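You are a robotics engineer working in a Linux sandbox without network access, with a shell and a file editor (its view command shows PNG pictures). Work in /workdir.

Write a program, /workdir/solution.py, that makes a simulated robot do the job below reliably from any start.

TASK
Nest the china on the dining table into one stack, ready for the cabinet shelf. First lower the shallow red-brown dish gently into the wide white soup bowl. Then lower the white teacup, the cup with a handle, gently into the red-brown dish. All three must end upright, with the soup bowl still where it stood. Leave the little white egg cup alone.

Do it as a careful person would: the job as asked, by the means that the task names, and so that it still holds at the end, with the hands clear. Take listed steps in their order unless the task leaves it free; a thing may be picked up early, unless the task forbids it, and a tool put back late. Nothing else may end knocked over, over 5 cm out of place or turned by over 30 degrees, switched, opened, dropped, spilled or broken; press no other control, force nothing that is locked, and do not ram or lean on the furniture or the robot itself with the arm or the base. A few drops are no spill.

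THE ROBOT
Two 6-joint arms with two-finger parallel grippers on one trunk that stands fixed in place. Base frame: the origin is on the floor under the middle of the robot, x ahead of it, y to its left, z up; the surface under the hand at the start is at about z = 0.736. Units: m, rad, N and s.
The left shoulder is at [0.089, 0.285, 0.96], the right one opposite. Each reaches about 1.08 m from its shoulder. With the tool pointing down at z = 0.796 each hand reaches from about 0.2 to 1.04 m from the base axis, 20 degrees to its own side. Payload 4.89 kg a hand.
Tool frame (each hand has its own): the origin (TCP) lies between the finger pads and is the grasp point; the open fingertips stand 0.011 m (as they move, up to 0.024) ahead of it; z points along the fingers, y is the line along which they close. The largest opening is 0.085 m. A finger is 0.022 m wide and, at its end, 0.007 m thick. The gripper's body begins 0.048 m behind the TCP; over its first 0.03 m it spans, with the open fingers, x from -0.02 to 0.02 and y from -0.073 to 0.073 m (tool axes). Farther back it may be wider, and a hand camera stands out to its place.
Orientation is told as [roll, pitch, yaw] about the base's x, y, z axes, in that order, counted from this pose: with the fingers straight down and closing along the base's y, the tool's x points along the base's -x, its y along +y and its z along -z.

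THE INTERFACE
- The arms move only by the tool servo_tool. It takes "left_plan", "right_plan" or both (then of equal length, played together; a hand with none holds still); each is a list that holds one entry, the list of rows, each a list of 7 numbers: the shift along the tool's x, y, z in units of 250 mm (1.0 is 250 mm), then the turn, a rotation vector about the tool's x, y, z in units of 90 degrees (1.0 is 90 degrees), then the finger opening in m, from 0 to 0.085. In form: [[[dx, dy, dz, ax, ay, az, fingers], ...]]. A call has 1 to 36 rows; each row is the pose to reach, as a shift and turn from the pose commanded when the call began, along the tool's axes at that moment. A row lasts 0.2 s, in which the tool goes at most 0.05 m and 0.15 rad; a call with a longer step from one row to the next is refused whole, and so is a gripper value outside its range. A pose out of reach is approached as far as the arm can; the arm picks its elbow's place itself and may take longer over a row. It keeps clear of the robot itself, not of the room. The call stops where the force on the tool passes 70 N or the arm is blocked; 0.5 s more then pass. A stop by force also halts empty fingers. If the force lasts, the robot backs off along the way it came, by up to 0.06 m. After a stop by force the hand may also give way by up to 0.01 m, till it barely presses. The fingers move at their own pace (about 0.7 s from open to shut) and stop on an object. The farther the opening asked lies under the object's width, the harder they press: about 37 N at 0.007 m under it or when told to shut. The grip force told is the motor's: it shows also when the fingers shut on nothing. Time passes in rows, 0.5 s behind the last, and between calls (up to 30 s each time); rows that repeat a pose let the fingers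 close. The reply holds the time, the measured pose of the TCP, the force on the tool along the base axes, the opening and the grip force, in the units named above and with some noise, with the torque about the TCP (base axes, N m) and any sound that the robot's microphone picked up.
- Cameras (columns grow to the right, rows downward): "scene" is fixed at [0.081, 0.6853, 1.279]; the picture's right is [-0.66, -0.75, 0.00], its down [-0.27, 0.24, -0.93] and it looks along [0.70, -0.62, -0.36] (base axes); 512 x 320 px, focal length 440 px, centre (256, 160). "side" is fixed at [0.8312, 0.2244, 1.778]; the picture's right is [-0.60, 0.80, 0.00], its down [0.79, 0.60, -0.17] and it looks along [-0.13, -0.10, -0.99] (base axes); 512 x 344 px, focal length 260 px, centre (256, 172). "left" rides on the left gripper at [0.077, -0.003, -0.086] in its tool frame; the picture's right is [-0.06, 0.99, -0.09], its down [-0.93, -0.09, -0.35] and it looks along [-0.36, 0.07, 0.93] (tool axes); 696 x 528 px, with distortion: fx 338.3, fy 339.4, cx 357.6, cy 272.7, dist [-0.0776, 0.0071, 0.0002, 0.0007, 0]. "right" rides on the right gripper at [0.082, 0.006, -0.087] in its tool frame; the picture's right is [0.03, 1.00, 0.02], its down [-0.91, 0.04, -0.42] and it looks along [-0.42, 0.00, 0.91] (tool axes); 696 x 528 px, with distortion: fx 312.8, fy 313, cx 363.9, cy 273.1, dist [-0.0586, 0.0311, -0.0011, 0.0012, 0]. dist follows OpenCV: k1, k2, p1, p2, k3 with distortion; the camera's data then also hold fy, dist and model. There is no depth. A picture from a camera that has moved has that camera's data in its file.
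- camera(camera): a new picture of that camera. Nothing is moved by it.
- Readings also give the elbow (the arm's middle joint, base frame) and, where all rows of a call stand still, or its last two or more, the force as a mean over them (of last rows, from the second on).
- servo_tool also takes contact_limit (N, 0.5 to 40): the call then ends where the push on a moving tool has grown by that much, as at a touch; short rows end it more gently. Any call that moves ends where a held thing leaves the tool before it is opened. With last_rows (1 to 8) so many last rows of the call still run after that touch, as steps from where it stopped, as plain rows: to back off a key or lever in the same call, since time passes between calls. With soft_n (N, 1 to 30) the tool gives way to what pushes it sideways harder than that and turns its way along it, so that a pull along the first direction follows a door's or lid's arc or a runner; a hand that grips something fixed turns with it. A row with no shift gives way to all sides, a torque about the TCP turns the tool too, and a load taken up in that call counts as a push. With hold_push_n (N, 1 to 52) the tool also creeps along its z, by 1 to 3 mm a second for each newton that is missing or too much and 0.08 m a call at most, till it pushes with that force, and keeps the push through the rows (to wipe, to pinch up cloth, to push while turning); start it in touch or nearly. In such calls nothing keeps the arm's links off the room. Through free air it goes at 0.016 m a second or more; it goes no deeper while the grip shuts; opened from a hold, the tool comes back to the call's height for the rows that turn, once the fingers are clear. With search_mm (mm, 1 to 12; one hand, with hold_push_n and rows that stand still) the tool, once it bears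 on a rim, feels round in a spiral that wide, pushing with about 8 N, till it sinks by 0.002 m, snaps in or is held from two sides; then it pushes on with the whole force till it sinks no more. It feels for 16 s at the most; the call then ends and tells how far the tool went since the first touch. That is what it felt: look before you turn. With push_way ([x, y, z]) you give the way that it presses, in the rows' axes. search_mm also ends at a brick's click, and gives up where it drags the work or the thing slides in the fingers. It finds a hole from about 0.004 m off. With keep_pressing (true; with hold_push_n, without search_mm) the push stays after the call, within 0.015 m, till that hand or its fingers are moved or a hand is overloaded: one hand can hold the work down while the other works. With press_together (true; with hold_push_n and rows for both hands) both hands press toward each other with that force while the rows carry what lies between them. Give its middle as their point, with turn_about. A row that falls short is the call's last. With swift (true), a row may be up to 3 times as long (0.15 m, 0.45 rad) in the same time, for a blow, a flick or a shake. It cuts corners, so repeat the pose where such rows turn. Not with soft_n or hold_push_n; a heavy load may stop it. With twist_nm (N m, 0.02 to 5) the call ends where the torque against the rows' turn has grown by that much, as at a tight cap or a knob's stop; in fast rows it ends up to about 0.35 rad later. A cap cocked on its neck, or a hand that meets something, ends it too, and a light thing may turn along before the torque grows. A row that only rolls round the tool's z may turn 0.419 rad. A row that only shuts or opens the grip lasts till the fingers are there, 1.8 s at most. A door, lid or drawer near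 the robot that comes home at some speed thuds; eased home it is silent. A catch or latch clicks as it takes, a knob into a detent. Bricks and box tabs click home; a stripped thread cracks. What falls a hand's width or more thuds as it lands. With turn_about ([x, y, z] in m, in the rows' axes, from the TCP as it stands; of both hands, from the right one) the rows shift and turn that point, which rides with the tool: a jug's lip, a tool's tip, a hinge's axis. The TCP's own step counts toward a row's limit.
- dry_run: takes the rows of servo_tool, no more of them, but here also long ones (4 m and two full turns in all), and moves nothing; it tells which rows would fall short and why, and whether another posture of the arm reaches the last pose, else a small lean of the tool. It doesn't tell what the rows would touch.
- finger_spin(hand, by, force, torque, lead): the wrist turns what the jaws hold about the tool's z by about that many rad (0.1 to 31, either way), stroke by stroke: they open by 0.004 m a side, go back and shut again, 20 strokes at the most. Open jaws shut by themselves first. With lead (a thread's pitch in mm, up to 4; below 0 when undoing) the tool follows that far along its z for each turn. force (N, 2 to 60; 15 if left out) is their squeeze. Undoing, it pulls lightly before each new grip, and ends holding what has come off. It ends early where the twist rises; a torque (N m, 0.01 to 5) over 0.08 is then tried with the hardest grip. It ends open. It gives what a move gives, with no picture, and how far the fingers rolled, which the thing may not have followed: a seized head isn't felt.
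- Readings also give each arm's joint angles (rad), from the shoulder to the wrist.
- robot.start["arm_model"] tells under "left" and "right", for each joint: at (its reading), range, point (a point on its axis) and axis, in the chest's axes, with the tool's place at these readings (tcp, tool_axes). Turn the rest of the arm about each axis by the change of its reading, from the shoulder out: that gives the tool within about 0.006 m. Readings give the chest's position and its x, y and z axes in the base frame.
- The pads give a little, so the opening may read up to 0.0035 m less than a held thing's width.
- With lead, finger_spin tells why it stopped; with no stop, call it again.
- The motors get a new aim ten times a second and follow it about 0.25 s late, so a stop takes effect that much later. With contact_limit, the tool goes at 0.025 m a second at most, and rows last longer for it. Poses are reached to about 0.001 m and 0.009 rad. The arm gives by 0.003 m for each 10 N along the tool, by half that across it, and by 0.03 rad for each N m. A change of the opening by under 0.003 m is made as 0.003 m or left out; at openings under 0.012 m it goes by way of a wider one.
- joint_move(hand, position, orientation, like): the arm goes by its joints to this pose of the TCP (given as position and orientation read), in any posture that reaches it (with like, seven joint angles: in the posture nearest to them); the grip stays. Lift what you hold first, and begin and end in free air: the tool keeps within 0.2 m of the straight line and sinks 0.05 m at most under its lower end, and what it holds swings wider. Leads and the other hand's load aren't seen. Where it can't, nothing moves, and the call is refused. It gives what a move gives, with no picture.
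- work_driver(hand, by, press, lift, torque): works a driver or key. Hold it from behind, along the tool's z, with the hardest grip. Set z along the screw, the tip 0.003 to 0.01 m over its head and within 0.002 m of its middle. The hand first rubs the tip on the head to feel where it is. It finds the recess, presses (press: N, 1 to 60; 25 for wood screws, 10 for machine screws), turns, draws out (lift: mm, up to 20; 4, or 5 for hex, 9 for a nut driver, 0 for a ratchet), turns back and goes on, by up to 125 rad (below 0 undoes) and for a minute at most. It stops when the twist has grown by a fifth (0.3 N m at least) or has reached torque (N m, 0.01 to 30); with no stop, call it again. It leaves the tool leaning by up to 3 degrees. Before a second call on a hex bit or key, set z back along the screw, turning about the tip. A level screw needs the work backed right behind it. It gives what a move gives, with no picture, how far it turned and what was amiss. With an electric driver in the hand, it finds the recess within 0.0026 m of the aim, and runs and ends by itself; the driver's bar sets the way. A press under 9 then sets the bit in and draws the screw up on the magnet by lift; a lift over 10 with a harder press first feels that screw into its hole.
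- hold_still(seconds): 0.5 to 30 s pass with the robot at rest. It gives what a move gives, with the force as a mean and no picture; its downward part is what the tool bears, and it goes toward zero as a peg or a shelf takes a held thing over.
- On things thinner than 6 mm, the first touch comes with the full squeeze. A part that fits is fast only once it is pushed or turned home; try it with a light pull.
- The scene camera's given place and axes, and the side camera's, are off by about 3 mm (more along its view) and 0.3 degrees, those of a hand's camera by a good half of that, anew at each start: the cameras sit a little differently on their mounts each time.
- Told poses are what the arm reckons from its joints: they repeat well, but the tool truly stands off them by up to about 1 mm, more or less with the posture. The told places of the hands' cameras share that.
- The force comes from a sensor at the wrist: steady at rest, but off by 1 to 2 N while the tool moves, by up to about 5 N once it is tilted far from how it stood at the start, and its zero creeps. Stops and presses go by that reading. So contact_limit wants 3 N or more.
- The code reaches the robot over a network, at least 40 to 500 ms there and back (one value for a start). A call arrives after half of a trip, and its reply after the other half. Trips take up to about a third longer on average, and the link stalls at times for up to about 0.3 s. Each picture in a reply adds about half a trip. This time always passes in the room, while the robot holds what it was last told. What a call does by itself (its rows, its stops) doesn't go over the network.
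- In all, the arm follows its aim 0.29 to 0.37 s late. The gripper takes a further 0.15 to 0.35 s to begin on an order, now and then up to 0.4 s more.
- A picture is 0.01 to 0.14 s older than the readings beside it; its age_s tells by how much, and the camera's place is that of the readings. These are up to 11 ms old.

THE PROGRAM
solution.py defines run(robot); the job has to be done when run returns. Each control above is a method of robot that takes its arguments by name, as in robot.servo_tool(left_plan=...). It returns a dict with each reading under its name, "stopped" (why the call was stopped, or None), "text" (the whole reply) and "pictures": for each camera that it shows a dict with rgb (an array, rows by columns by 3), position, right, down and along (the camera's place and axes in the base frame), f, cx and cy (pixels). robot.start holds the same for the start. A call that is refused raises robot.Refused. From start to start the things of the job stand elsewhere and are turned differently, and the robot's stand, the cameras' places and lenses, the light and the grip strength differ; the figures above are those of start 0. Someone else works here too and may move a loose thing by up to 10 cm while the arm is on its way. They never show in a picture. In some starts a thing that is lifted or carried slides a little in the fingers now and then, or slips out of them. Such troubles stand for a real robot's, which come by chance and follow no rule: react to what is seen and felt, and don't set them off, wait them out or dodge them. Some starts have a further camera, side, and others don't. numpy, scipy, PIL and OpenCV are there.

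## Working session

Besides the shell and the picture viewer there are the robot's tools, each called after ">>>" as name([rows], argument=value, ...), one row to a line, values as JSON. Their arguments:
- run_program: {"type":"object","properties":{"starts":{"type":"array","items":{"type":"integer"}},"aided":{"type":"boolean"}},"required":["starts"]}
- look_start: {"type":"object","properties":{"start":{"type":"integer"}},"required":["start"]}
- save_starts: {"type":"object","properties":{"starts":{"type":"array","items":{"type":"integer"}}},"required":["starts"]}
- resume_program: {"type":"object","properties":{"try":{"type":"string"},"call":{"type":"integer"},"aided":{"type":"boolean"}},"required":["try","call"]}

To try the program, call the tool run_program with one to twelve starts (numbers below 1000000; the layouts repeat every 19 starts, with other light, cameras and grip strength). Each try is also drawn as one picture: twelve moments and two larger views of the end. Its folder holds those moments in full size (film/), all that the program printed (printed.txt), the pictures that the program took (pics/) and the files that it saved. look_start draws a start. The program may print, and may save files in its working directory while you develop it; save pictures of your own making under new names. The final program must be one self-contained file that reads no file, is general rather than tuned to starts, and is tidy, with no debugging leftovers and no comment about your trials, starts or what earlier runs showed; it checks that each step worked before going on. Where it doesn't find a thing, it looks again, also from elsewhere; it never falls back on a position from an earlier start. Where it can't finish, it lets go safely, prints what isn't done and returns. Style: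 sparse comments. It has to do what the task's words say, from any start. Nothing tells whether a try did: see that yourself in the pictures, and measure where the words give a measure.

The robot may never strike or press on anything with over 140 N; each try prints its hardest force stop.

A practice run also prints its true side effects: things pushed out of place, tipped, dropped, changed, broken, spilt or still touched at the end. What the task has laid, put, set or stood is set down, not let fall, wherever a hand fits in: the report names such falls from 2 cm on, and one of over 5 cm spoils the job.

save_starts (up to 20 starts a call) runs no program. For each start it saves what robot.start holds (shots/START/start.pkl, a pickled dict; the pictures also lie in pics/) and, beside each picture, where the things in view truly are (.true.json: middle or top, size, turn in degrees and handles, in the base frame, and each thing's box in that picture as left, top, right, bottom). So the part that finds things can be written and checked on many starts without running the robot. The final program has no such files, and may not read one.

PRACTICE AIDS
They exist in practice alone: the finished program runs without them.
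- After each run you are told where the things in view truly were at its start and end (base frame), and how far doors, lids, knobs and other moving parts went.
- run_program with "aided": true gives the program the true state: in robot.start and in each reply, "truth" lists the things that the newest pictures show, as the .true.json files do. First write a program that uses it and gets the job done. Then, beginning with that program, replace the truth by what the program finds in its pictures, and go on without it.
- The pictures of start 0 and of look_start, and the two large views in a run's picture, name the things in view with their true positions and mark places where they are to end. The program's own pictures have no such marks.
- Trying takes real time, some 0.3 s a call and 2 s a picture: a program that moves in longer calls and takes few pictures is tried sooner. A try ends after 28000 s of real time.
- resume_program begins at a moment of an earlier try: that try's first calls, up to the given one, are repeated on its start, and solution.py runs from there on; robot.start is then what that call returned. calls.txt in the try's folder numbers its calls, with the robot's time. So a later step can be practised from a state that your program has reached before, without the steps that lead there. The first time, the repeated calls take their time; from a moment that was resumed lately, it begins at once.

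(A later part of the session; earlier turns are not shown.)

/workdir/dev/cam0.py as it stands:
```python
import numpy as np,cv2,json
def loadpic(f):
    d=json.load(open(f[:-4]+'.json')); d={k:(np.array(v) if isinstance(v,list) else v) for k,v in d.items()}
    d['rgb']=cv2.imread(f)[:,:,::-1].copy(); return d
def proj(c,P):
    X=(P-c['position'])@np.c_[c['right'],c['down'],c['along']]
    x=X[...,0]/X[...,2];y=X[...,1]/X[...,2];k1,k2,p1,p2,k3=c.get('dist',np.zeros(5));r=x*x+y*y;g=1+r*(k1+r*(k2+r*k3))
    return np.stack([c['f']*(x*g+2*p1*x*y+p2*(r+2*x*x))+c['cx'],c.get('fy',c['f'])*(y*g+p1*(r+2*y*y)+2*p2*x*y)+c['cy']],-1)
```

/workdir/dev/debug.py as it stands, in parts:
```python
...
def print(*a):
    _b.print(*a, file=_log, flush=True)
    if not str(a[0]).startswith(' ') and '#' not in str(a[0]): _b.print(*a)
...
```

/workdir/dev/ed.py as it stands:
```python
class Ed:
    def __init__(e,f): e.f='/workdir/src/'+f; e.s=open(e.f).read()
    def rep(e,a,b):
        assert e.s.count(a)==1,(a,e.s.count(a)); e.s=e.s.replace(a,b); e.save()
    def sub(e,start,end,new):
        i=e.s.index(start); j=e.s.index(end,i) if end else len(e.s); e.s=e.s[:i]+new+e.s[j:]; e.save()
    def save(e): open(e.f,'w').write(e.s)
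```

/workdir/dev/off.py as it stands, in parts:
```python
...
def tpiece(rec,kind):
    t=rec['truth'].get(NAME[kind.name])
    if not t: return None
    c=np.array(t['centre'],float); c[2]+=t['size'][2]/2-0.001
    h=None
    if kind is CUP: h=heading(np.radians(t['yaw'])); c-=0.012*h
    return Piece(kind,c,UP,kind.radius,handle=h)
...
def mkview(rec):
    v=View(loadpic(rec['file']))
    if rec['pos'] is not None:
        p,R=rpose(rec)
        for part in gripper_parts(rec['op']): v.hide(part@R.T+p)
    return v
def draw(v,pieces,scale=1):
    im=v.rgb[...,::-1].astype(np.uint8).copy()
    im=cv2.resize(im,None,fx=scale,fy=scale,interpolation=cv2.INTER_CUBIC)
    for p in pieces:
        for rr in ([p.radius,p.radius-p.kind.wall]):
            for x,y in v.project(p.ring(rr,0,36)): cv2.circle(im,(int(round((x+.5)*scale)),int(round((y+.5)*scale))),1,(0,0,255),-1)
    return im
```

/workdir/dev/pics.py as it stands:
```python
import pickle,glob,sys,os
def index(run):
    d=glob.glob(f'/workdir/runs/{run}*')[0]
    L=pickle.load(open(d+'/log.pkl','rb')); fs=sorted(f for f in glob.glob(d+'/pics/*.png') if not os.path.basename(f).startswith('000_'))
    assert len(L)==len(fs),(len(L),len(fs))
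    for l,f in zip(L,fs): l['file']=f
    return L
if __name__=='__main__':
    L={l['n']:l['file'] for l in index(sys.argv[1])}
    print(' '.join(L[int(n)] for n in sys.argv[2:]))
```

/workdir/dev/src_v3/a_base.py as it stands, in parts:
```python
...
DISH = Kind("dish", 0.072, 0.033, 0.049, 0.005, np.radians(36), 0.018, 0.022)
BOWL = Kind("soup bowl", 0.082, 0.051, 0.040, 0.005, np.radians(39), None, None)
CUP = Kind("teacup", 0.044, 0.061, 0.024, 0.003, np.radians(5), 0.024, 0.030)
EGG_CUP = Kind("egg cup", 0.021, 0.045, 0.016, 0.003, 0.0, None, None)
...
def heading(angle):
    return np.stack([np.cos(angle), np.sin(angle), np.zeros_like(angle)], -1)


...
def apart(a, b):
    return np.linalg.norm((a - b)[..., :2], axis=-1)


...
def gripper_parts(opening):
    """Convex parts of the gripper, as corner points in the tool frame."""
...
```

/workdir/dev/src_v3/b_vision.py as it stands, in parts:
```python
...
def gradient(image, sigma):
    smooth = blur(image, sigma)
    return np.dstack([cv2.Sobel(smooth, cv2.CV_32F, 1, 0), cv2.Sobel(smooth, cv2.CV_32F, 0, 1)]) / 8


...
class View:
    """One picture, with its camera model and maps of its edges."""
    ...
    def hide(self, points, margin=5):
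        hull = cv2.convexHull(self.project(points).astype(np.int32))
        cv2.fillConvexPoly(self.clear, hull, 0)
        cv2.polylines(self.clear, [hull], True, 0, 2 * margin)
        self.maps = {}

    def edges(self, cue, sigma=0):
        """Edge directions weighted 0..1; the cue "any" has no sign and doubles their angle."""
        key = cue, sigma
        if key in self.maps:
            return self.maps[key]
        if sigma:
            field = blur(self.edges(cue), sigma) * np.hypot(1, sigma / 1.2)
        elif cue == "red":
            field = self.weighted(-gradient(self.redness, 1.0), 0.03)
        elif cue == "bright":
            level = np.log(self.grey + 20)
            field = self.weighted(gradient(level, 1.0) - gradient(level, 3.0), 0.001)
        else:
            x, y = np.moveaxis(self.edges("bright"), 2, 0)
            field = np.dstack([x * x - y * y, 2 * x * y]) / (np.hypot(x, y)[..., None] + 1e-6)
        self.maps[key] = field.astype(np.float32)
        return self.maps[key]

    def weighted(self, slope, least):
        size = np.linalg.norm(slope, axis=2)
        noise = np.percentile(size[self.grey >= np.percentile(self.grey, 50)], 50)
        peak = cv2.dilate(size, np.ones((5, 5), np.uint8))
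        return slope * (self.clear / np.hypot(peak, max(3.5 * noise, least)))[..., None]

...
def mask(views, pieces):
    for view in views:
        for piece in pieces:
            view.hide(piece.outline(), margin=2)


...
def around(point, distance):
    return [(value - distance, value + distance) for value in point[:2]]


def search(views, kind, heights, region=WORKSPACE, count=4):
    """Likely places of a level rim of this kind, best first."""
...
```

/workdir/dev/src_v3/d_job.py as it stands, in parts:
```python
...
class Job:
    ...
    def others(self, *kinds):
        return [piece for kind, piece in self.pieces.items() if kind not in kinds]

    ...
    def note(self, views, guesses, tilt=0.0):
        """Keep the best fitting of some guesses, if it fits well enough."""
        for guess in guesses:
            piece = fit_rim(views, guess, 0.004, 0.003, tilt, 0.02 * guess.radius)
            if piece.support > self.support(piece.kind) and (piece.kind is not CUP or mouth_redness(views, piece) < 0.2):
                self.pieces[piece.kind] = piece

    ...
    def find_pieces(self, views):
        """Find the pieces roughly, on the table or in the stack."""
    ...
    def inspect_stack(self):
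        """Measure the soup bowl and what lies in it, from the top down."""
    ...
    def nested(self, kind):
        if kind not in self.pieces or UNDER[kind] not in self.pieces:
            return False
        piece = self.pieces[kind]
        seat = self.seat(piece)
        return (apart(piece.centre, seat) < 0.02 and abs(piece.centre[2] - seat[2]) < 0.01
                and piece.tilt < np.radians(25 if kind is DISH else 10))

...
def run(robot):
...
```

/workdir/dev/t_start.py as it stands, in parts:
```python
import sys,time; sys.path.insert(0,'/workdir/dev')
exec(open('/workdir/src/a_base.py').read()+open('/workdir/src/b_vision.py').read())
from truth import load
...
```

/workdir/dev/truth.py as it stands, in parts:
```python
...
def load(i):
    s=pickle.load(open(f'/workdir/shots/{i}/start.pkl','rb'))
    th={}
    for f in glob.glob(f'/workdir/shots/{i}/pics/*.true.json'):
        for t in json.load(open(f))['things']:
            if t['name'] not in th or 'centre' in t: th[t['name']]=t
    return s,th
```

```bash
cd /workdir && cat dev/truth.py && cat > dev/rp.py <<'E'
# offline views for unaided runs (needs shots/START)
exec(open('/workdir/dev/off.py').read())
import pickle
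class R: Refused=Exception
def newjob(n):
    r=R(); r.start=pickle.load(open(f'/workdir/shots/{n}/start.pkl','rb')); j=Job(r); j.active=j.arms[0]; return j
def files(run):
    return sorted(f for f in glob.glob(f'/workdir/runs/{run}/pics/*.png') if not os.path.basename(f).startswith('000_'))
def view(j,f,op=0.085):
    v=View(loadpic(f))
    for a in j.arms:
        if f.endswith(a.side+'.png'):
            Rm=v.axes@a.camera_axes.T; p=v.position-Rm@a.camera_place
            for part in gripper_parts(op): v.hide(part@Rm.T+p)
    return v
def show(p): return f"{p.kind.name[:4]} {p.centre*1000} tilt {np.degrees(p.tilt):.1f} r {p.radius*1000:.1f} s {p.support:.2f}"
E
cat > /tmp/a.py <<'E'
exec(open('/workdir/dev/rp.py').read())
j=newjob(108); F=files('019_start108')
_f=fit_rim
def fit_rim(v,g,*a,**k):
    p=_f(v,g,*a,**k); print('  fit',len(v),show(p),'from',g.centre*1000,round(float(g.support),2)); return p
vs=[view(j,f) for f in F[:6]]
j.find_pieces(vs); print(j.table)
cv=[view(j,f) for f in F[6:9]]
j.close_views=lambda p:cv
j.inspect_stack(); print(j.table,j.nested(DISH))
cv2.imwrite('/tmp/v.png',np.vstack([np.hstack([draw(v,j.others()) for v in vs[2:4]]),np.hstack([draw(v,j.others()) for v in cv[::2]])]))
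E
python3 /tmp/a.py
```

```text
import pickle,json,glob
def load(i):
    s=pickle.load(open(f'/workdir/shots/{i}/start.pkl','rb'))
    th={}
    for f in glob.glob(f'/workdir/shots/{i}/pics/*.true.json'):
        for t in json.load(open(f))['things']:
            if t['name'] not in th or 'centre' in t: th[t['name']]=t
    return s,th
  fit 6 dish [633.1  48.4 767.6] tilt 1.1 r 70.7 s 0.91 from [632.  48. 769.] 1.53
  fit 6 dish [631.9  48.3 766.9] tilt 1.2 r 70.3 s 0.86 from [614.  58. 755.] 0.6
  fit 6 teac [644.7  35.9 793.3] tilt 1.2 r 45.3 s 0.20 from [642.1  39.4 801.2] 0.47
  fit 6 soup [760.  226.9 785. ] tilt 0.0 r 81.4 s 0.42 from [760. 228. 785.] 0.74
  fit 6 soup [630.9  50.  769.1] tilt 0.0 r 81.1 s 0.43 from [628.  50. 773.] 0.66
  fit 6 teac [989.8 523.5 796.3] tilt 0.0 r 42.1 s 0.54 from [998.  530.  784.1] 0.8
  fit 6 teac [981.9 542.5 784.7] tilt 0.0 r 42.2 s 0.23 from [982.  544.  784.1] 0.48
  fit 6 egg  [945.9  70.2 780. ] tilt 0.0 r 20.4 s 0.41 from [948.   72.  768.1] 0.74
  fit 6 egg  [607.5 393.1 761.4] tilt 0.0 r 21.4 s 0.09 from [606.  396.  758.1] 0.32
0.7181106645838077
  fit 3 dish [632.6  47.8 769.5] tilt 0.7 r 71.1 s 0.97 from [633.1  48.4 767.6] 0.91
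  fit 3 dish [632.7  47.8 769.5] tilt 0.7 r 71.1 s 0.97 from [632.6  47.8 769.5] 0.97
  fit 3 soup [632.8  47.6 770.8] tilt 0.0 r 74.4 s 0.58 from [630.9  50.  769.1] 0.43
  fit 3 soup [632.7  47.7 771.1] tilt 0.0 r 74.3 s 0.58 from [632.8  47.6 770.8] 0.58
0.724941295211888 True
```

View /tmp/v.png

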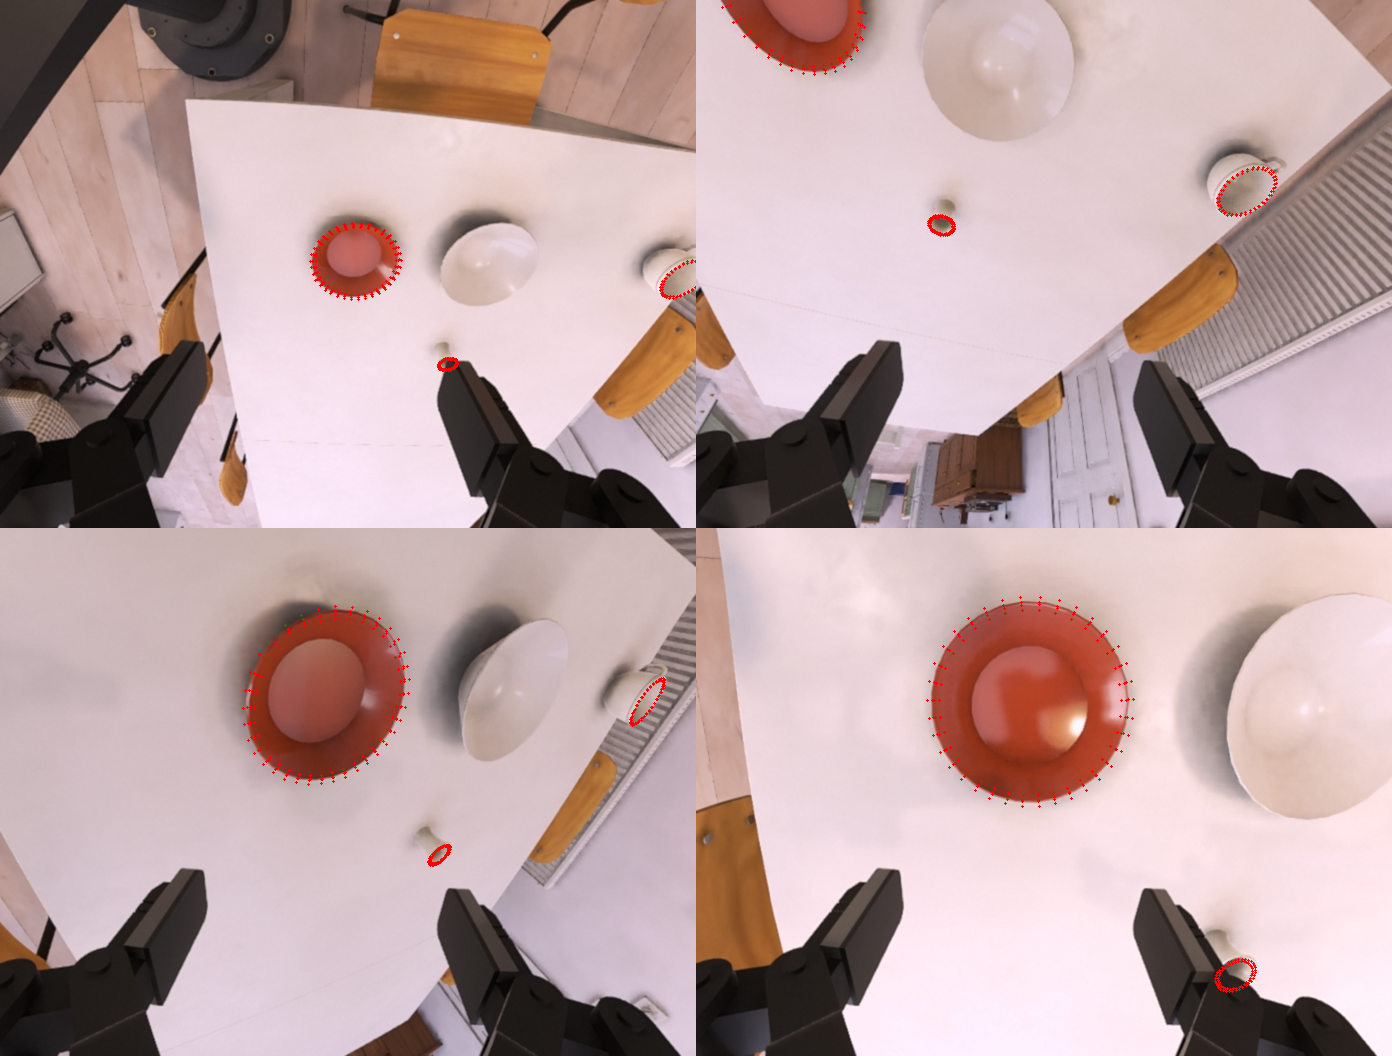

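```bash
cd /workdir; cat > /tmp/b.py <<'E'
exec(open('/workdir/dev/rp.py').read())
from truth import load
for n in sorted(int(os.path.basename(d)) for d in glob.glob('shots/*')):
    s,th=load(n); j=newjob(n); t=th['teacup']; c=np.array(t['centre'])-.012*heading(np.radians(t['yaw']))
    print(n,n%19,[round(float(apart(c,a.base)),3) for a in j.arms],c[:2]*1000,j.arms[0].base*1000,[th[k].get('size') for k in ('soup bowl','tapas dish','teacup')], 'side' in s['pictures'])
j=newjob(107); c=np.array([1.096,.022,0])-.012*heading(np.radians(-124)); print([apart(c,a.base) for a in j.arms])
a=j.arms[0]; print(a.points*1000,a.axes,a.home,a.home_pose[0]*1000,a.limits)
E
python3 /tmp/b.py; nproc; grep -l "teacup has moved\|teacup is not where" runs/*/printed.txt
```

```text
0 0 [0.929, 1.231] [988.8 387.7] [ 60.1 419.9 960. ] [[0.064, 0.064], [0.144, 0.144, 0.034], [0.112, 0.088, 0.062]] True
1 1 [1.018, 1.112] [1032.5  119.9] [ 60.  420.1 960. ] [[0.064, 0.064], [0.144, 0.144, 0.034], [0.112, 0.088, 0.062]] True
2 2 [1.046, 1.27] [1100.5  307.9] [ 60.2 419.9 959.8] [[0.164, 0.164, 0.052], [0.144, 0.144, 0.034], [0.112, 0.088, 0.062]] True
3 3 [0.977, 1.229] [1033.4  329.4] [ 60.2 419.9 960. ] [[0.164, 0.164, 0.052], [0.144, 0.144, 0.034], [0.112, 0.088, 0.062]] True
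4 4 [0.956, 1.129] [993.8 215.2] [ 60.  419.9 960.2] [[0.164, 0.164, 0.052], [0.144, 0.144, 0.034], [0.112, 0.088, 0.062]] True
5 5 [1.054, 1.023] [1008.9  -38.1] [ 60.1 420.  960. ] [[0.064, 0.064], [0.144, 0.144, 0.034], [0.112, 0.088, 0.062]] True
6 6 [1.036, 0.951] [ 955.8 -101. ] [ 60.  420.1 960.3] [[0.164, 0.164, 0.052], [0.144, 0.144, 0.034], [0.112, 0.088, 0.062]] True
7 7 [0.993, 1.132] [1022.6  175.8] [ 60.  419.9 960.2] [[0.164, 0.164, 0.052], [0.144, 0.144, 0.034], [0.112, 0.088, 0.062]] True
8 8 [0.973, 1.078] [988.3 128.9] [ 60.  420.  960.1] [[0.164, 0.164, 0.052], [0.144, 0.144, 0.034], [0.112, 0.088, 0.062]] True
9 9 [0.887, 1.215] [947.4 410.7] [ 60.2 419.9 960.2] [[0.164, 0.164, 0.052], [0.144, 0.144, 0.034], [0.112, 0.088, 0.062]] True
10 10 [1.052, 1.05] [1023.4   -2.4] [ 60.  419.9 959.9] [[0.164, 0.164, 0.052], [0.144, 0.144, 0.034], [0.112, 0.088, 0.062]] True
11 11 [0.934, 1.23] [992.8 382.1] [ 59.9 419.9 960. ] [[0.164, 0.164, 0.052], [0.144, 0.144, 0.034], [0.112, 0.088, 0.062]] True
12 12 [1.032, 1.052] [1013.2   24.6] [ 59.9 420.  960. ] [[0.164, 0.164, 0.052], [0.144, 0.144, 0.034], [0.112, 0.088, 0.062]] True
13 13 [0.933, 1.323] [987.7 523. ] [ 60.  420.  959.9] [[0.164, 0.164, 0.052], [0.144, 0.144, 0.034], [0.112, 0.088, 0.062]] True
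14 14 [0.983, 1.102] [1004.2  148.7] [ 59.9 419.9 960. ] [[0.164, 0.164, 0.052], [0.144, 0.144, 0.034], [0.112, 0.088, 0.062]] True
15 15 [1.006, 1.107] [1022.6  126.8] [ 60.2 420.  960.1] [[0.164, 0.164, 0.052], [0.144, 0.144, 0.034], [0.112, 0.088, 0.062]] True
16 16 [0.817, 1.258] [866.8 545.2] [ 59.9 420.1 960.1] [[0.164, 0.164, 0.052], [0.144, 0.144, 0.034], [0.112, 0.088, 0.062]] True
17 17 [1.003, 1.125] [1027.5  154.9] [ 60.1 419.8 959.9] [[0.164, 0.164, 0.052], [0.144, 0.144, 0.034], [0.112, 0.088, 0.062]] True
18 18 [1.014, 1.076] [1014.4   77.7] [ 59.7 420.  959.9] [[0.164, 0.164, 0.052], [0.144, 0.144, 0.034], [0.112, 0.088, 0.062]] True
19 0 [0.929, 1.231] [988.8 387.7] [ 60.1 420.  960. ] [[0.164, 0.164, 0.052], [0.144, 0.144, 0.034], [0.112, 0.088, 0.062]] True
100 5 [1.054, 1.023] [1008.9  -38.1] [ 60.  419.9 960.1] [[0.064, 0.064], [0.144, 0.144, 0.034], [0.112, 0.088, 0.062]] True
101 6 [1.036, 0.951] [ 955.8 -101. ] [ 60.  420.1 960. ] [[0.164, 0.164, 0.052], [0.144, 0.144, 0.034], [0.112, 0.088, 0.062]] True
102 7 [0.993, 1.132] [1022.6  175.8] [ 59.9 419.9 959.9] [[0.164, 0.164, 0.052], [0.144, 0.144, 0.034], [0.112, 0.088, 0.062]] True
103 8 [0.973, 1.078] [988.3 128.9] [ 60.2 420.  960. ] [[0.164, 0.164, 0.052], [0.144, 0.144, 0.034], [0.112, 0.088, 0.062]] True
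104 9 [0.887, 1.215] [947.4 410.7] [ 60.  420.1 960. ] [[0.164, 0.164, 0.052], [0.144, 0.144, 0.034], [0.112, 0.088, 0.062]] True
105 10 [1.052, 1.05] [1023.4   -2.4] [ 59.8 420.  960. ] [[0.064, 0.064], [0.144, 0.144, 0.034], [0.112, 0.088, 0.062]] True
106 11 [0.933, 1.23] [992.8 382.1] [ 60.3 420.1 959.9] [[0.164, 0.164, 0.052], [0.144, 0.144, 0.034], [0.112, 0.088, 0.062]] True
107 12 [1.032, 1.052] [1013.2   24.6] [ 60.  419.8 960. ] [[0.164, 0.164, 0.052], [0.144, 0.144, 0.034], [0.112, 0.088, 0.062]] True
108 13 [0.933, 1.323] [987.7 523. ] [ 60.  419.9 960. ] [[0.164, 0.164, 0.052], [0.144, 0.144, 0.034], [0.112, 0.088, 0.062]] True
109 14 [0.982, 1.102] [1004.2  148.7] [ 60.1 420.  960. ] [[0.164, 0.164, 0.052], [0.144, 0.144, 0.034], [0.112, 0.088, 0.062]] True
110 15 [1.006, 1.107] [1022.6  126.8] [ 60.  419.9 959.8] [[0.164, 0.164, 0.052], [0.144, 0.144, 0.034], [0.112, 0.088, 0.062]] True
111 16 [0.816, 1.258] [866.8 545.2] [ 60.  420.1 960.1] [[0.164, 0.164, 0.052], [0.144, 0.144, 0.034], [0.112, 0.088, 0.062]] True
112 17 [1.003, 1.125] [1027.5  154.9] [ 60.  420.2 960.1] [[0.164, 0.164, 0.052], [0.144, 0.144, 0.034], [0.112, 0.088, 0.062]] True
[np.float64(1.1124663521896576), np.float64(1.13656325717039)]
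[[  60.   419.8  960. ]
 [  52.3  282.   960. ]
 [ 120.1  409.4 1380.7]
 [ 505.2  387.8 1311.2]
 [ 498.2  261.1 1311.2]
 [ 598.   255.4 1211.2]] [[ 0.   0.  -1. ]
 [ 0.1  1.   0. ]
 [ 0.1  1.   0. ]
 [-0.1 -1.   0. ]
 [ 1.  -0.1  0. ]
 [-0.   0.   1. ]] [0.1 0.1 1.6 1.7 1.6 0.1] [ 598.   255.4 1069.1] [[-3.   3. ]
 [-1.7  2. ]
 [ 0.   2.9]
 [-1.2  4.8]
 [-3.   3. ]
 [-3.1  3.1]]
2
runs/007_start10/printed.txt
runs/007_start2/printed.txt
runs/008_start17/printed.txt
runs/008_start2/printed.txt
runs/017_start1/printed.txt
runs/017_start2/printed.txt
runs/019_start107/printed.txt
```

View /workdir/runs/019_start107/film.png

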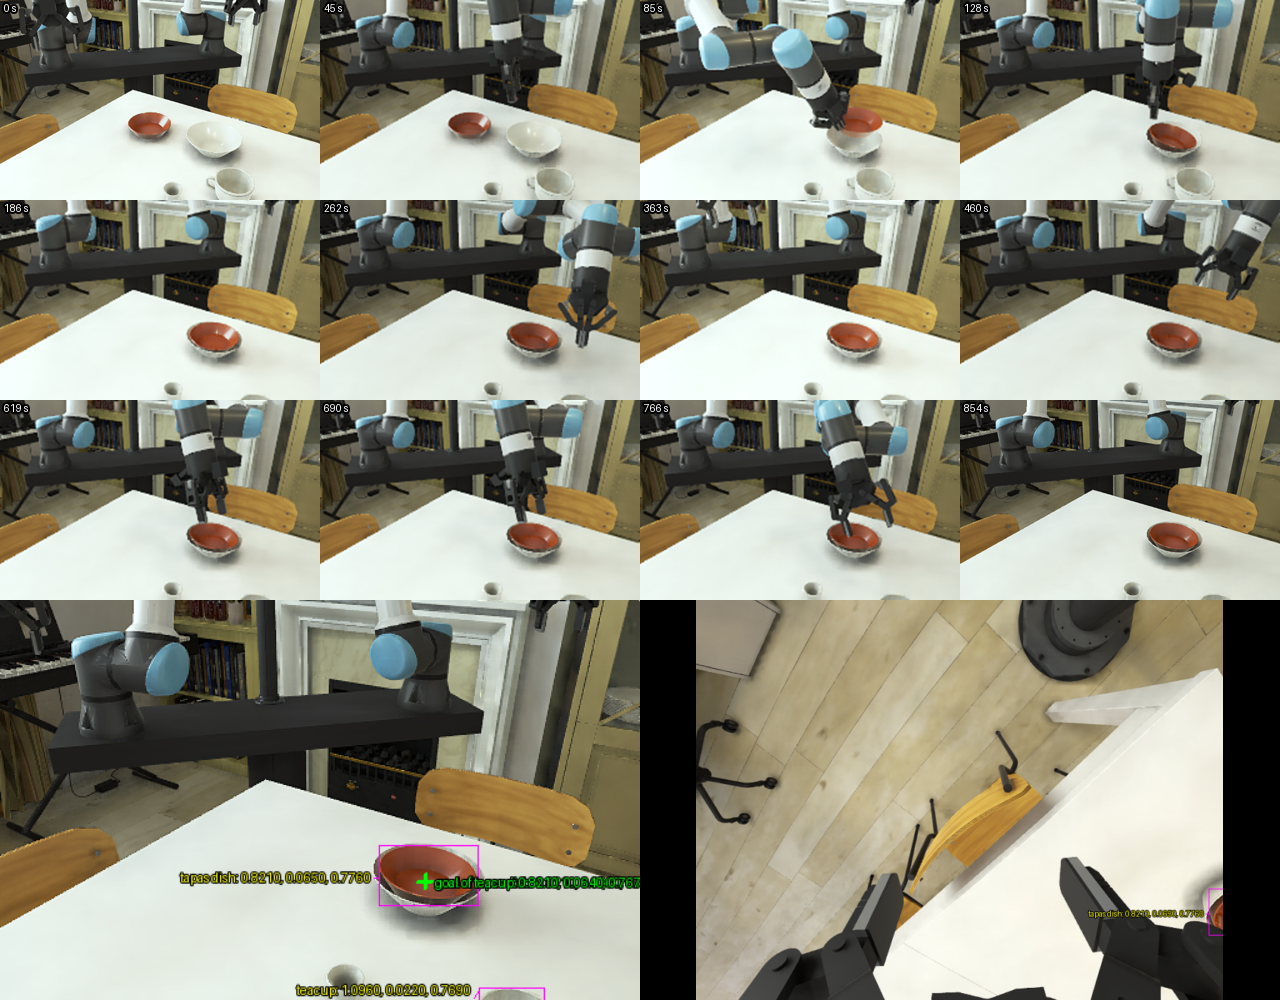

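```bash
cd /workdir && cat > dev/t_survey.py <<'E'
# first survey + first close views of every run with pictures: true vs false supports
exec(open('/workdir/dev/rp.py').read())
from truth import load
import multiprocessing as mp, re
if len(sys.argv)>1: exec(open(sys.argv[1]).read())
_f=fit_rim; L=[]
def fit_rim(v,g,*a,**k):
    p=_f(v,g,*a,**k); L.append(p); return p
def one(run):
    cv2.setNumThreads(1)
    n=int(run.split('start')[1]); th=load(n%19)[1]; F=files(run)
    if len(F)<6: return ''
    if os.path.exists(f'runs/{run}/log.pkl'):
        j=newjob(n%19); I=index(run); V=lambda i:mkview(I[i])
    else: j=newjob(n); V=lambda i:view(j,F[i])
    k=5+F[5].endswith('side.png')
    L.clear(); j.find_pieces([V(i) for i in range(int(os.environ.get('NV',k)))]); out=run[:3]+f' {n:3d}'
    for kind in (BOWL,CUP,EGG_CUP):
        t=th.get(NAME[kind.name]); c=np.array(t.get('centre',t.get('top'))) if t else j.pieces[kind].centre
        if kind is CUP: c=c-.012*heading(np.radians(t['yaw']))
        good=max([p.support for p in L if p.kind is kind and apart(p.centre,c)<.008],default=0)
        bad=max([p.support for p in L if p.kind is kind and apart(p.centre,c)>=.008],default=0)
        ok=kind in j.pieces and apart(j.pieces[kind].centre,c)<.008
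        out+=f" | {kind.name[:3]} {good:.2f} {bad:.2f}{'' if ok else ' WRONG'}"
    return out
if __name__=='__main__':
    runs=[os.path.basename(d) for d in sorted(glob.glob('runs/*')) if os.path.basename(d)[:3] in os.environ.get('RUNS','013 016 017 018 019').split()]
    with mp.Pool(2) as P:
        for o in P.imap(one,runs):
            if o: print(o,flush=True)
E
cat > /tmp/p1.py <<'E'
_e=View.edges
def _edges(self,cue,sigma=0):
    if cue=='bright' and not sigma and (cue,sigma) not in self.maps:
        level=np.log(self.grey+20); fine=gradient(level,1.0); sharp=fine-gradient(level,3.0)
        real=np.clip(np.sum(sharp*fine,2)/(np.sum(sharp*sharp,2)+1e-12),0,1)
        self.maps[cue,sigma]=(self.weighted(sharp,0.001)*real[...,None]).astype(np.float32)
    return _e(self,cue,sigma)
View.edges=_edges
E
export OMP_NUM_THREADS=1 OPENBLAS_NUM_THREADS=1; time python3 dev/t_survey.py > /tmp/s0.txt; python3 dev/t_survey.py /tmp/p1.py > /tmp/s1.txt; paste /tmp/s0.txt /tmp/s1.txt
```

```text
013  19 | sou 0.53 0.00 | tea 0.37 0.14 | egg 0.38 0.00	013  19 | sou 0.47 0.00 | tea 0.37 0.16 | egg 0.37 0.10
013  20 | sou 0.59 0.41 | tea 0.54 0.19 | egg 0.41 0.12	013  20 | sou 0.57 0.00 | tea 0.53 0.16 | egg 0.42 0.09
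013  21 | sou 0.52 0.00 | tea 0.40 0.37 | egg 0.36 0.26	013  21 | sou 0.47 0.00 | tea 0.34 0.19 | egg 0.36 0.12
013  22 | sou 0.51 0.00 | tea 0.47 0.21 | egg 0.43 0.00	013  22 | sou 0.46 0.32 | tea 0.45 0.16 | egg 0.42 0.14
013  23 | sou 0.60 0.00 | tea 0.51 0.24 | egg 0.43 0.18	013  23 | sou 0.57 0.00 | tea 0.49 0.21 | egg 0.43 0.13
013  25 | sou 0.51 0.00 | tea 0.52 0.16 | egg 0.42 0.11	013  25 | sou 0.49 0.00 | tea 0.53 0.12 | egg 0.41 0.07
013  26 | sou 0.61 0.00 | tea 0.51 0.18 | egg 0.43 0.09	013  26 | sou 0.59 0.00 | tea 0.49 0.15 | egg 0.43 0.07
013  27 | sou 0.48 0.00 | tea 0.43 0.21 | egg 0.37 0.25	013  27 | sou 0.41 0.00 | tea 0.41 0.06 | egg 0.36 0.23
013  28 | sou 0.42 0.34 | tea 0.48 0.18 | egg 0.46 0.14	013  28 | sou 0.39 0.21 | tea 0.45 0.12 | egg 0.44 0.18
013  29 | sou 0.58 0.00 | tea 0.54 0.14 | egg 0.41 0.00	013  29 | sou 0.57 0.00 | tea 0.53 0.15 | egg 0.42 0.24
013  31 | sou 0.56 0.45 | tea 0.60 0.12 | egg 0.48 0.16	013  31 | sou 0.54 0.00 | tea 0.60 0.13 | egg 0.47 0.11
013  37 | sou 0.52 0.00 | tea 0.49 0.16 | egg 0.44 0.09	013  37 | sou 0.51 0.00 | tea 0.49 0.18 | egg 0.43 0.12
016   0 | sou 0.54 0.00 | tea 0.51 0.11 | egg 0.50 0.00	016   0 | sou 0.52 0.00 | tea 0.50 0.12 | egg 0.50 0.12
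017   1 | sou 0.55 0.00 | tea 0.46 0.19 | egg 0.46 0.00	017   1 | sou 0.52 0.00 | tea 0.45 0.15 | egg 0.45 0.14
017   2 | sou 0.57 0.00 | tea 0.42 0.10 | egg 0.43 0.17	017   2 | sou 0.51 0.00 | tea 0.36 0.17 | egg 0.42 0.00
017   4 | sou 0.51 0.40 | tea 0.49 0.22 | egg 0.43 0.00	017   4 | sou 0.49 0.40 | tea 0.49 0.16 | egg 0.43 0.02
017   6 | sou 0.48 0.41 | tea 0.49 0.16 | egg 0.44 0.21	017   6 | sou 0.43 0.00 | tea 0.49 0.09 | egg 0.42 0.12
017   9 | sou 0.50 0.41 | tea 0.49 0.18 | egg 0.45 0.11	017   9 | sou 0.49 0.00 | tea 0.48 0.17 | egg 0.45 0.12
018 100 | sou 0.53 0.50 | tea 0.57 0.21 | egg 0.55 0.13	018 100 | sou 0.50 0.00 | tea 0.57 0.13 | egg 0.54 0.12
019 101 | sou 0.53 0.00 | tea 0.48 0.15 | egg 0.36 0.17	019 101 | sou 0.49 0.00 | tea 0.48 0.12 | egg 0.36 0.12
019 102 | sou 0.52 0.00 | tea 0.57 0.23 | egg 0.48 0.11	019 102 | sou 0.49 0.00 | tea 0.57 0.20 | egg 0.47 0.06
019 103 | sou 0.55 0.00 | tea 0.62 0.17 | egg 0.55 0.00	019 103 | sou 0.53 0.00 | tea 0.62 0.13 | egg 0.54 0.23
019 104 | sou 0.58 0.41 | tea 0.60 0.30 | egg 0.49 0.11	019 104 | sou 0.56 0.00 | tea 0.58 0.27 | egg 0.47 0.04
019 105 | sou 0.52 0.00 | tea 0.49 0.16 | egg 0.45 0.00	019 105 | sou 0.50 0.00 | tea 0.49 0.08 | egg 0.46 0.16
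019 106 | sou 0.44 0.00 | tea 0.49 0.13 | egg 0.44 0.05	019 106 | sou 0.41 0.00 | tea 0.45 0.07 | egg 0.42 0.15
019 107 | sou 0.58 0.00 | tea 0.49 0.18 | egg 0.39 0.22	019 107 | sou 0.54 0.00 | tea 0.49 0.09 | egg 0.39 0.10
019 108 | sou 0.42 0.43 WRONG | tea 0.54 0.23 | egg 0.41 0.09	019 108 | sou 0.41 0.25 | tea 0.51 0.08 | egg 0.41 0.09
019 109 | sou 0.54 0.00 | tea 0.45 0.19 | egg 0.38 0.09	019 109 | sou 0.50 0.00 | tea 0.44 0.13 | egg 0.36 0.09
019 110 | sou 0.53 0.00 | tea 0.47 0.14 | egg 0.39 0.11	019 110 | sou 0.50 0.00 | tea 0.45 0.11 | egg 0.38 0.19
019 111 | sou 0.47 0.41 | tea 0.38 0.24 | egg 0.38 0.23	019 111 | sou 0.45 0.00 | tea 0.34 0.16 | egg 0.38 0.22
019 112 | sou 0.52 0.00 | tea 0.49 0.17 | egg 0.38 0.18	019 112 | sou 0.47 0.00 | tea 0.47 0.10 | egg 0.38 0.08
real	3m7.538s
user	5m54.100s
sys	0m5.934s
```

```bash
cd /workdir && python3 - <<'E'
exec(open('dev/ed.py').read())
v=Ed('b_vision.py')
v.rep('''            level = np.log(self.grey + 20)
            field = self.weighted(gradient(level, 1.0) - gradient(level, 3.0), 0.001)
''','''            # Taking off the coarse slope removes shading, but leaves an echo beside strong edges.
            level = np.log(self.grey + 20)
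            fine = gradient(level, 1.0)
            sharp = fine - gradient(level, 3.0)
            no_echo = np.clip(np.sum(sharp * fine, 2) / (np.sum(sharp * sharp, 2) + 1e-12), 0, 1)
            field = self.weighted(sharp, 0.001) * no_echo[..., None]
''')
E
cat > /tmp/c.py <<'E'
exec(open('/workdir/dev/rp.py').read())
from truth import load
import multiprocessing as mp
def one(run):
    cv2.setNumThreads(1)
    n=int(run.split('start')[1]); th=load(n%19)[1]; F=files(run)
    if len(F)<6: return ''
    if os.path.exists(f'runs/{run}/log.pkl'):
        j=newjob(n%19); I=index(run); V=lambda i:mkview(I[i])
    else: j=newjob(n); V=lambda i:view(j,F[i])
    vs=[V(i) for i in range(6)]
    j.note(vs,search(vs,DISH,j.table+DISH.height+np.arange(-0.018,0.04,0.007),count=1),0.1); d=j.pieces[DISH]; mask(vs,[d])
    H=j.table+BOWL.height+np.arange(-0.018,0.02,0.006); out=run
    for g in search(vs,BOWL,H,around(d.centre,0.02),count=1)+search(vs,BOWL,H,count=2):
        p=fit_rim(vs,g,.004,.003,0,.02*g.radius); t=th['soup bowl']
        out+=f" | s {p.support:.2f} r {p.radius*1000:.0f} dish {apart(p.centre,d.centre)*1000:.0f} bowl {apart(p.centre,np.array(t.get('centre',t.get('top'))))*1000:.0f}"
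    return out
if __name__=='__main__':
    runs=[os.path.basename(d) for d in sorted(glob.glob('runs/*')) if os.path.basename(d)[:3] in '013 016 017 018 019'.split()]
    with mp.Pool(2) as P:
        for o in P.imap(one,runs):
            if o: print(o,flush=True)
E
export OMP_NUM_THREADS=1 OPENBLAS_NUM_THREADS=1; python3 /tmp/c.py
```

```text
013_start19 | s 0.08 r 81 dish 5 bowl 225 | s 0.47 r 82 dish 220 bowl 1 | s 0.47 r 82 dish 220 bowl 1
013_start20 | s 0.10 r 80 dish 26 bowl 388 | s 0.57 r 81 dish 388 bowl 1 | s 0.57 r 81 dish 388 bowl 1
013_start21 | s 0.15 r 79 dish 7 bowl 374 | s 0.47 r 81 dish 377 bowl 3 | s 0.47 r 81 dish 377 bowl 3
013_start22 | s 0.14 r 81 dish 9 bowl 432 | s 0.46 r 82 dish 422 bowl 2 | s 0.32 r 87 dish 417 bowl 9
013_start23 | s 0.10 r 80 dish 15 bowl 383 | s 0.57 r 81 dish 382 bowl 3 | s 0.55 r 81 dish 381 bowl 3
013_start25 | s 0.08 r 81 dish 4 bowl 228 | s 0.49 r 81 dish 223 bowl 1 | s 0.49 r 81 dish 224 bowl 1
013_start26 | s 0.08 r 81 dish 10 bowl 403 | s 0.59 r 82 dish 404 bowl 2 | s 0.59 r 81 dish 404 bowl 2
013_start27 | s 0.12 r 84 dish 11 bowl 406 | s 0.41 r 81 dish 411 bowl 2 | s 0.32 r 81 dish 405 bowl 7
013_start28 | s 0.12 r 82 dish 27 bowl 238 | s 0.39 r 81 dish 232 bowl 2 | s 0.21 r 83 dish 208 bowl 26
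013_start29 | s 0.13 r 80 dish 8 bowl 419 | s 0.57 r 81 dish 419 bowl 1 | s 0.57 r 81 dish 419 bowl 1
013_start31 | s 0.14 r 78 dish 6 bowl 221 | s 0.54 r 81 dish 220 bowl 2 | s 0.54 r 81 dish 220 bowl 2
013_start37 | s 0.13 r 84 dish 16 bowl 422 | s 0.50 r 82 dish 411 bowl 1 | s 0.51 r 82 dish 411 bowl 1
016_start0 | s 0.10 r 80 dish 9 bowl 227 | s 0.52 r 81 dish 220 bowl 2 | s 0.50 r 81 dish 220 bowl 3
017_start1 | s 0.14 r 81 dish 19 bowl 387 | s 0.52 r 81 dish 386 bowl 3 | s 0.52 r 81 dish 386 bowl 3
017_start2 | s 0.12 r 83 dish 28 bowl 392 | s 0.51 r 81 dish 378 bowl 4 | s 0.50 r 81 dish 377 bowl 4
017_start4 | s 0.11 r 84 dish 19 bowl 402 | s 0.49 r 81 dish 381 bowl 3 | s 0.40 r 81 dish 378 bowl 8
017_start6 | s 0.12 r 80 dish 4 bowl 230 | s 0.43 r 81 dish 224 bowl 2 | s 0.43 r 81 dish 224 bowl 2
017_start9 | s 0.09 r 83 dish 17 bowl 249 | s 0.49 r 81 dish 233 bowl 2 | s 0.49 r 81 dish 232 bowl 2
018_start100 | s 0.21 r 78 dish 2 bowl 243 | s 0.50 r 82 dish 242 bowl 2 | s 0.50 r 82 dish 242 bowl 2
019_start101 | s 0.08 r 81 dish 3 bowl 228 | s 0.49 r 81 dish 223 bowl 3 | s 0.49 r 81 dish 223 bowl 3
019_start102 | s 0.09 r 83 dish 19 bowl 402 | s 0.49 r 82 dish 404 bowl 3 | s 0.49 r 81 dish 405 bowl 2
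019_start103 | s 0.08 r 81 dish 8 bowl 411 | s 0.53 r 82 dish 409 bowl 4 | s 0.53 r 81 dish 409 bowl 4
019_start104 | s 0.12 r 84 dish 11 bowl 246 | s 0.56 r 82 dish 232 bowl 4 | s 0.56 r 82 dish 232 bowl 4
019_start105 | s 0.08 r 82 dish 12 bowl 425 | s 0.50 r 81 dish 420 bowl 1 | s 0.50 r 82 dish 419 bowl 1
019_start106 | s 0.12 r 81 dish 7 bowl 421 | s 0.41 r 82 dish 423 bowl 6 | s 0.41 r 82 dish 424 bowl 7
019_start107 | s 0.14 r 79 dish 7 bowl 226 | s 0.54 r 82 dish 220 bowl 2 | s 0.54 r 82 dish 220 bowl 2
019_start108 | s 0.08 r 82 dish 9 bowl 226 | s 0.41 r 81 dish 219 bowl 2 | s 0.25 r 79 dish 210 bowl 15
019_start109 | s 0.15 r 81 dish 8 bowl 415 | s 0.50 r 81 dish 407 bowl 1 | s 0.49 r 82 dish 407 bowl 3
019_start110 | s 0.10 r 81 dish 4 bowl 245 | s 0.50 r 81 dish 240 bowl 1 | s 0.49 r 81 dish 240 bowl 1
019_start111 | s 0.14 r 83 dish 10 bowl 404 | s 0.45 r 81 dish 397 bowl 1 | s 0.45 r 81 dish 397 bowl 1
019_start112 | s 0.13 r 79 dish 11 bowl 419 | s 0.47 r 82 dish 413 bowl 1 | s 0.40 r 81 dish 409 bowl 6
```

```bash
cd /workdir && cat > dev/t_close.py <<'E'
# supports of close-view fits, old vs new edge map
exec(open('/workdir/dev/rp.py').read())
import multiprocessing as mp, itertools
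_e=View.edges
def _old(self,cue,sigma=0):
    if cue=='bright' and not sigma and (cue,sigma) not in self.maps:
        level=np.log(self.grey+20); self.maps[cue,sigma]=self.weighted(gradient(level,1.0)-gradient(level,3.0),0.001).astype(np.float32)
    return _e(self,cue,sigma)
def one(run):
    cv2.setNumThreads(1); I=index(run); out=[]
    for ph,G in itertools.groupby(I,key=lambda r:tuple(r['phase'])):
        G=list(G); T={k:tpiece(G[-1],k) for k in (DISH,BOWL,CUP)}
        if None in T.values() or G[-1]['truth']['teacup']['tilt']>15: continue
        inside=[k for k in (CUP,DISH) if apart(T[k].centre,T[BOWL].centre)<.03 and T[k].centre[2]<T[BOWL].centre[2]+(.045 if k is CUP else .012)]
        jobs=[]
        if ph==('inspect_stack',): jobs=[(f'stack{len(inside)}',G[-3:],inside,BOWL)]+([('stackcup',G[-3:],[],CUP)] if CUP in inside else [])
        elif ph==('survey',) and inside: jobs=[('surveystack',G[:6],inside,BOWL)]
        elif ph==('inspect',) and inside==[DISH]: jobs=[('inspcup',G[-3:],[],CUP)]
        elif ph==() and inside==[DISH]: jobs=[(f'trackcup{i}',[g],[],CUP) for i,g in enumerate(G)]
        elif 'sight_seat' in ph and not inside: jobs=[('sightbowl',G[-1:],[DISH],BOWL)]
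        elif ph==('place','check_hold') and inside==[DISH]: jobs=[('holdcup',G[-1:],[],CUP)]
        for name,g,first,kind in jobs:
            res=[]
            for e in (_old,_e):
                View.edges=e; vs=[mkview(r) for r in g]
                for k in first: mask(vs,[fit_rim(vs,T[k],.006,.004,.15,.001)])
                t=tpiece(g[-1],kind); multi=len(g)>1
                p=fit_rim(vs,t,.005,.004*(multi or name=='holdcup'),.1*(name=='holdcup'),.001)
                res+=[p.support,apart(p.centre,t.centre)*1000,(p.centre-t.centre)[2]*1000,p.radius*1000]
            out.append((name,run,res))
    return out
if __name__=='__main__':
    runs=[os.path.basename(d) for d in sorted(glob.glob('runs/*')) if os.path.basename(d)[:3] in '013 016 017'.split()]
    with mp.Pool(2) as P: A=sum(P.map(one,runs),[])
    np.set_printoptions(precision=2,linewidth=150)
    for name in sorted({a[0] for a in A}):
        X=np.array([a[2] for a in A if a[0]==name]); print(name,len(X),'(s, xy, z, r) old | new')
        for q in (0,10,50,100): print('  ',q,np.percentile(X,q,0)[:4],np.percentile(X,q,0)[4:])
E
export OMP_NUM_THREADS=1 OPENBLAS_NUM_THREADS=1; time python3 dev/t_close.py
```

```text
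holdcup 30 (s, xy, z, r) old | new
   0 [ 0.46  0.39 -3.87 42.61] [ 0.43  0.23 -2.55 43.02]
   10 [ 0.54  0.67 -3.15 43.06] [ 0.47  0.55 -1.27 43.26]
   50 [ 0.6   2.18 -0.66 43.66] [ 0.56  1.93  0.14 43.69]
   100 [ 0.78  4.86  3.83 44.44] [ 0.65  3.84  3.5  44.49]
inspcup 20 (s, xy, z, r) old | new
   0 [ 0.42  0.26 -0.88 42.97] [ 0.39  0.3  -2.78 42.82]
   10 [ 0.52  0.49 -0.3  43.22] [ 0.47  0.49 -1.43 43.15]
   50 [ 0.65  1.43  0.39 43.94] [ 0.57  1.73  0.05 43.66]
   100 [ 0.74  3.01  4.24 44.38] [ 0.69  3.02  1.41 44.26]
sightbowl 18 (s, xy, z, r) old | new
   0 [ 0.6   0.68  0.   80.35] [ 0.58  0.69  0.   79.09]
   10 [ 0.62  0.91  0.   80.55] [ 0.6   1.02  0.   80.34]
   50 [ 0.69  1.86  0.   81.25] [ 0.66  2.58  0.   81.1 ]
   100 [ 0.81  4.5   0.   83.15] [ 0.8   4.04  0.   83.01]
stack0 30 (s, xy, z, r) old | new
   0 [ 0.46  0.38 -2.14 80.17] [ 0.46  0.37 -2.18 79.47]
   10 [ 0.5   0.59 -1.67 80.27] [ 0.48  0.51 -1.75 80.16]
   50 [ 0.61  1.65 -1.   81.02] [ 0.56  1.53 -0.86 80.96]
   100 [ 0.71  3.8   1.29 82.53] [ 0.7   3.85  1.53 82.51]
stack1 38 (s, xy, z, r) old | new
   0 [ 0.53  0.19 -4.13 78.03] [ 0.5   0.19 -1.61 79.02]
   10 [ 0.58  0.53 -1.62 80.17] [ 0.52  0.5  -1.24 79.54]
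   50 [ 0.65  1.71 -0.47 81.1 ] [ 0.59  1.42 -0.38 80.71]
   100 [ 0.74  4.2   5.05 82.83] [ 0.74  4.06  1.62 82.44]
stack2 15 (s, xy, z, r) old | new
   0 [ 0.62  0.43 -2.98 80.49] [ 0.54  0.43 -1.83 79.34]
   10 [ 0.63  0.53 -2.1  80.74] [ 0.57  0.58 -1.36 79.93]
   50 [ 0.67  1.73 -0.47 81.29] [ 0.65  1.66  0.26 80.52]
   100 [ 0.75  3.88  3.12 83.15] [ 0.68  3.59  0.89 81.75]
stackcup 15 (s, xy, z, r) old | new
   0 [ 0.6   0.51  0.06 43.61] [ 0.49  0.44 -0.05 43.46]
   10 [ 0.64  0.58  0.1  43.8 ] [ 0.54  0.56  0.13 43.69]
   50 [ 0.72  1.82  0.71 44.15] [ 0.59  1.8   0.67 44.05]
   100 [ 0.78  3.37  2.01 44.71] [ 0.67  3.39  1.8  44.61]
surveystack 4 (s, xy, z, r) old | new
   0 [ 0.54  1.05 -6.06 80.19] [ 0.46  0.68 -5.68 79.91]
   10 [ 0.54  1.2  -3.75 81.21] [ 0.46  0.77 -4.83 79.97]
   50 [ 0.56  1.59  1.98 83.62] [ 0.5   0.98 -2.24 80.15]
   100 [ 0.59  2.82  3.33 83.68] [ 0.6   1.51 -1.3  81.67]
trackcup0 21 (s, xy, z, r) old | new
   0 [ 0.   0.   0.  43.1] [ 0.    0.    0.   43.09]
   10 [ 0.54  0.52  0.   43.4 ] [ 0.49  0.45  0.   43.4 ]
   50 [ 0.65  1.61  0.   43.94] [ 0.55  1.57  0.   43.91]
   100 [ 0.81  3.83  0.   44.8 ] [ 0.77  3.69  0.   44.82]
trackcup1 20 (s, xy, z, r) old | new
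   0 [ 0.46  0.25  0.   43.34] [ 0.38  0.22  0.   42.8 ]
   10 [ 0.5   0.8   0.   43.39] [ 0.46  0.89  0.   43.26]
   50 [ 0.59  1.69  0.   43.95] [ 0.54  1.56  0.   43.83]
   100 [ 0.78  3.84  0.   45.02] [ 0.68  2.8   0.   45.03]
trackcup2 19 (s, xy, z, r) old | new
   0 [ 0.36  0.14  0.   42.15] [ 0.37  0.95  0.   41.94]
   10 [ 0.37  1.09  0.   43.13] [ 0.46  1.12  0.   42.92]
   50 [ 0.53  2.05  0.   43.93] [ 0.52  2.04  0.   43.97]
   100 [ 0.6   6.18  0.   45.46] [ 0.59  4.24  0.   45.55]
real	0m53.839s
user	1m38.905s
sys	0m1.678s
```

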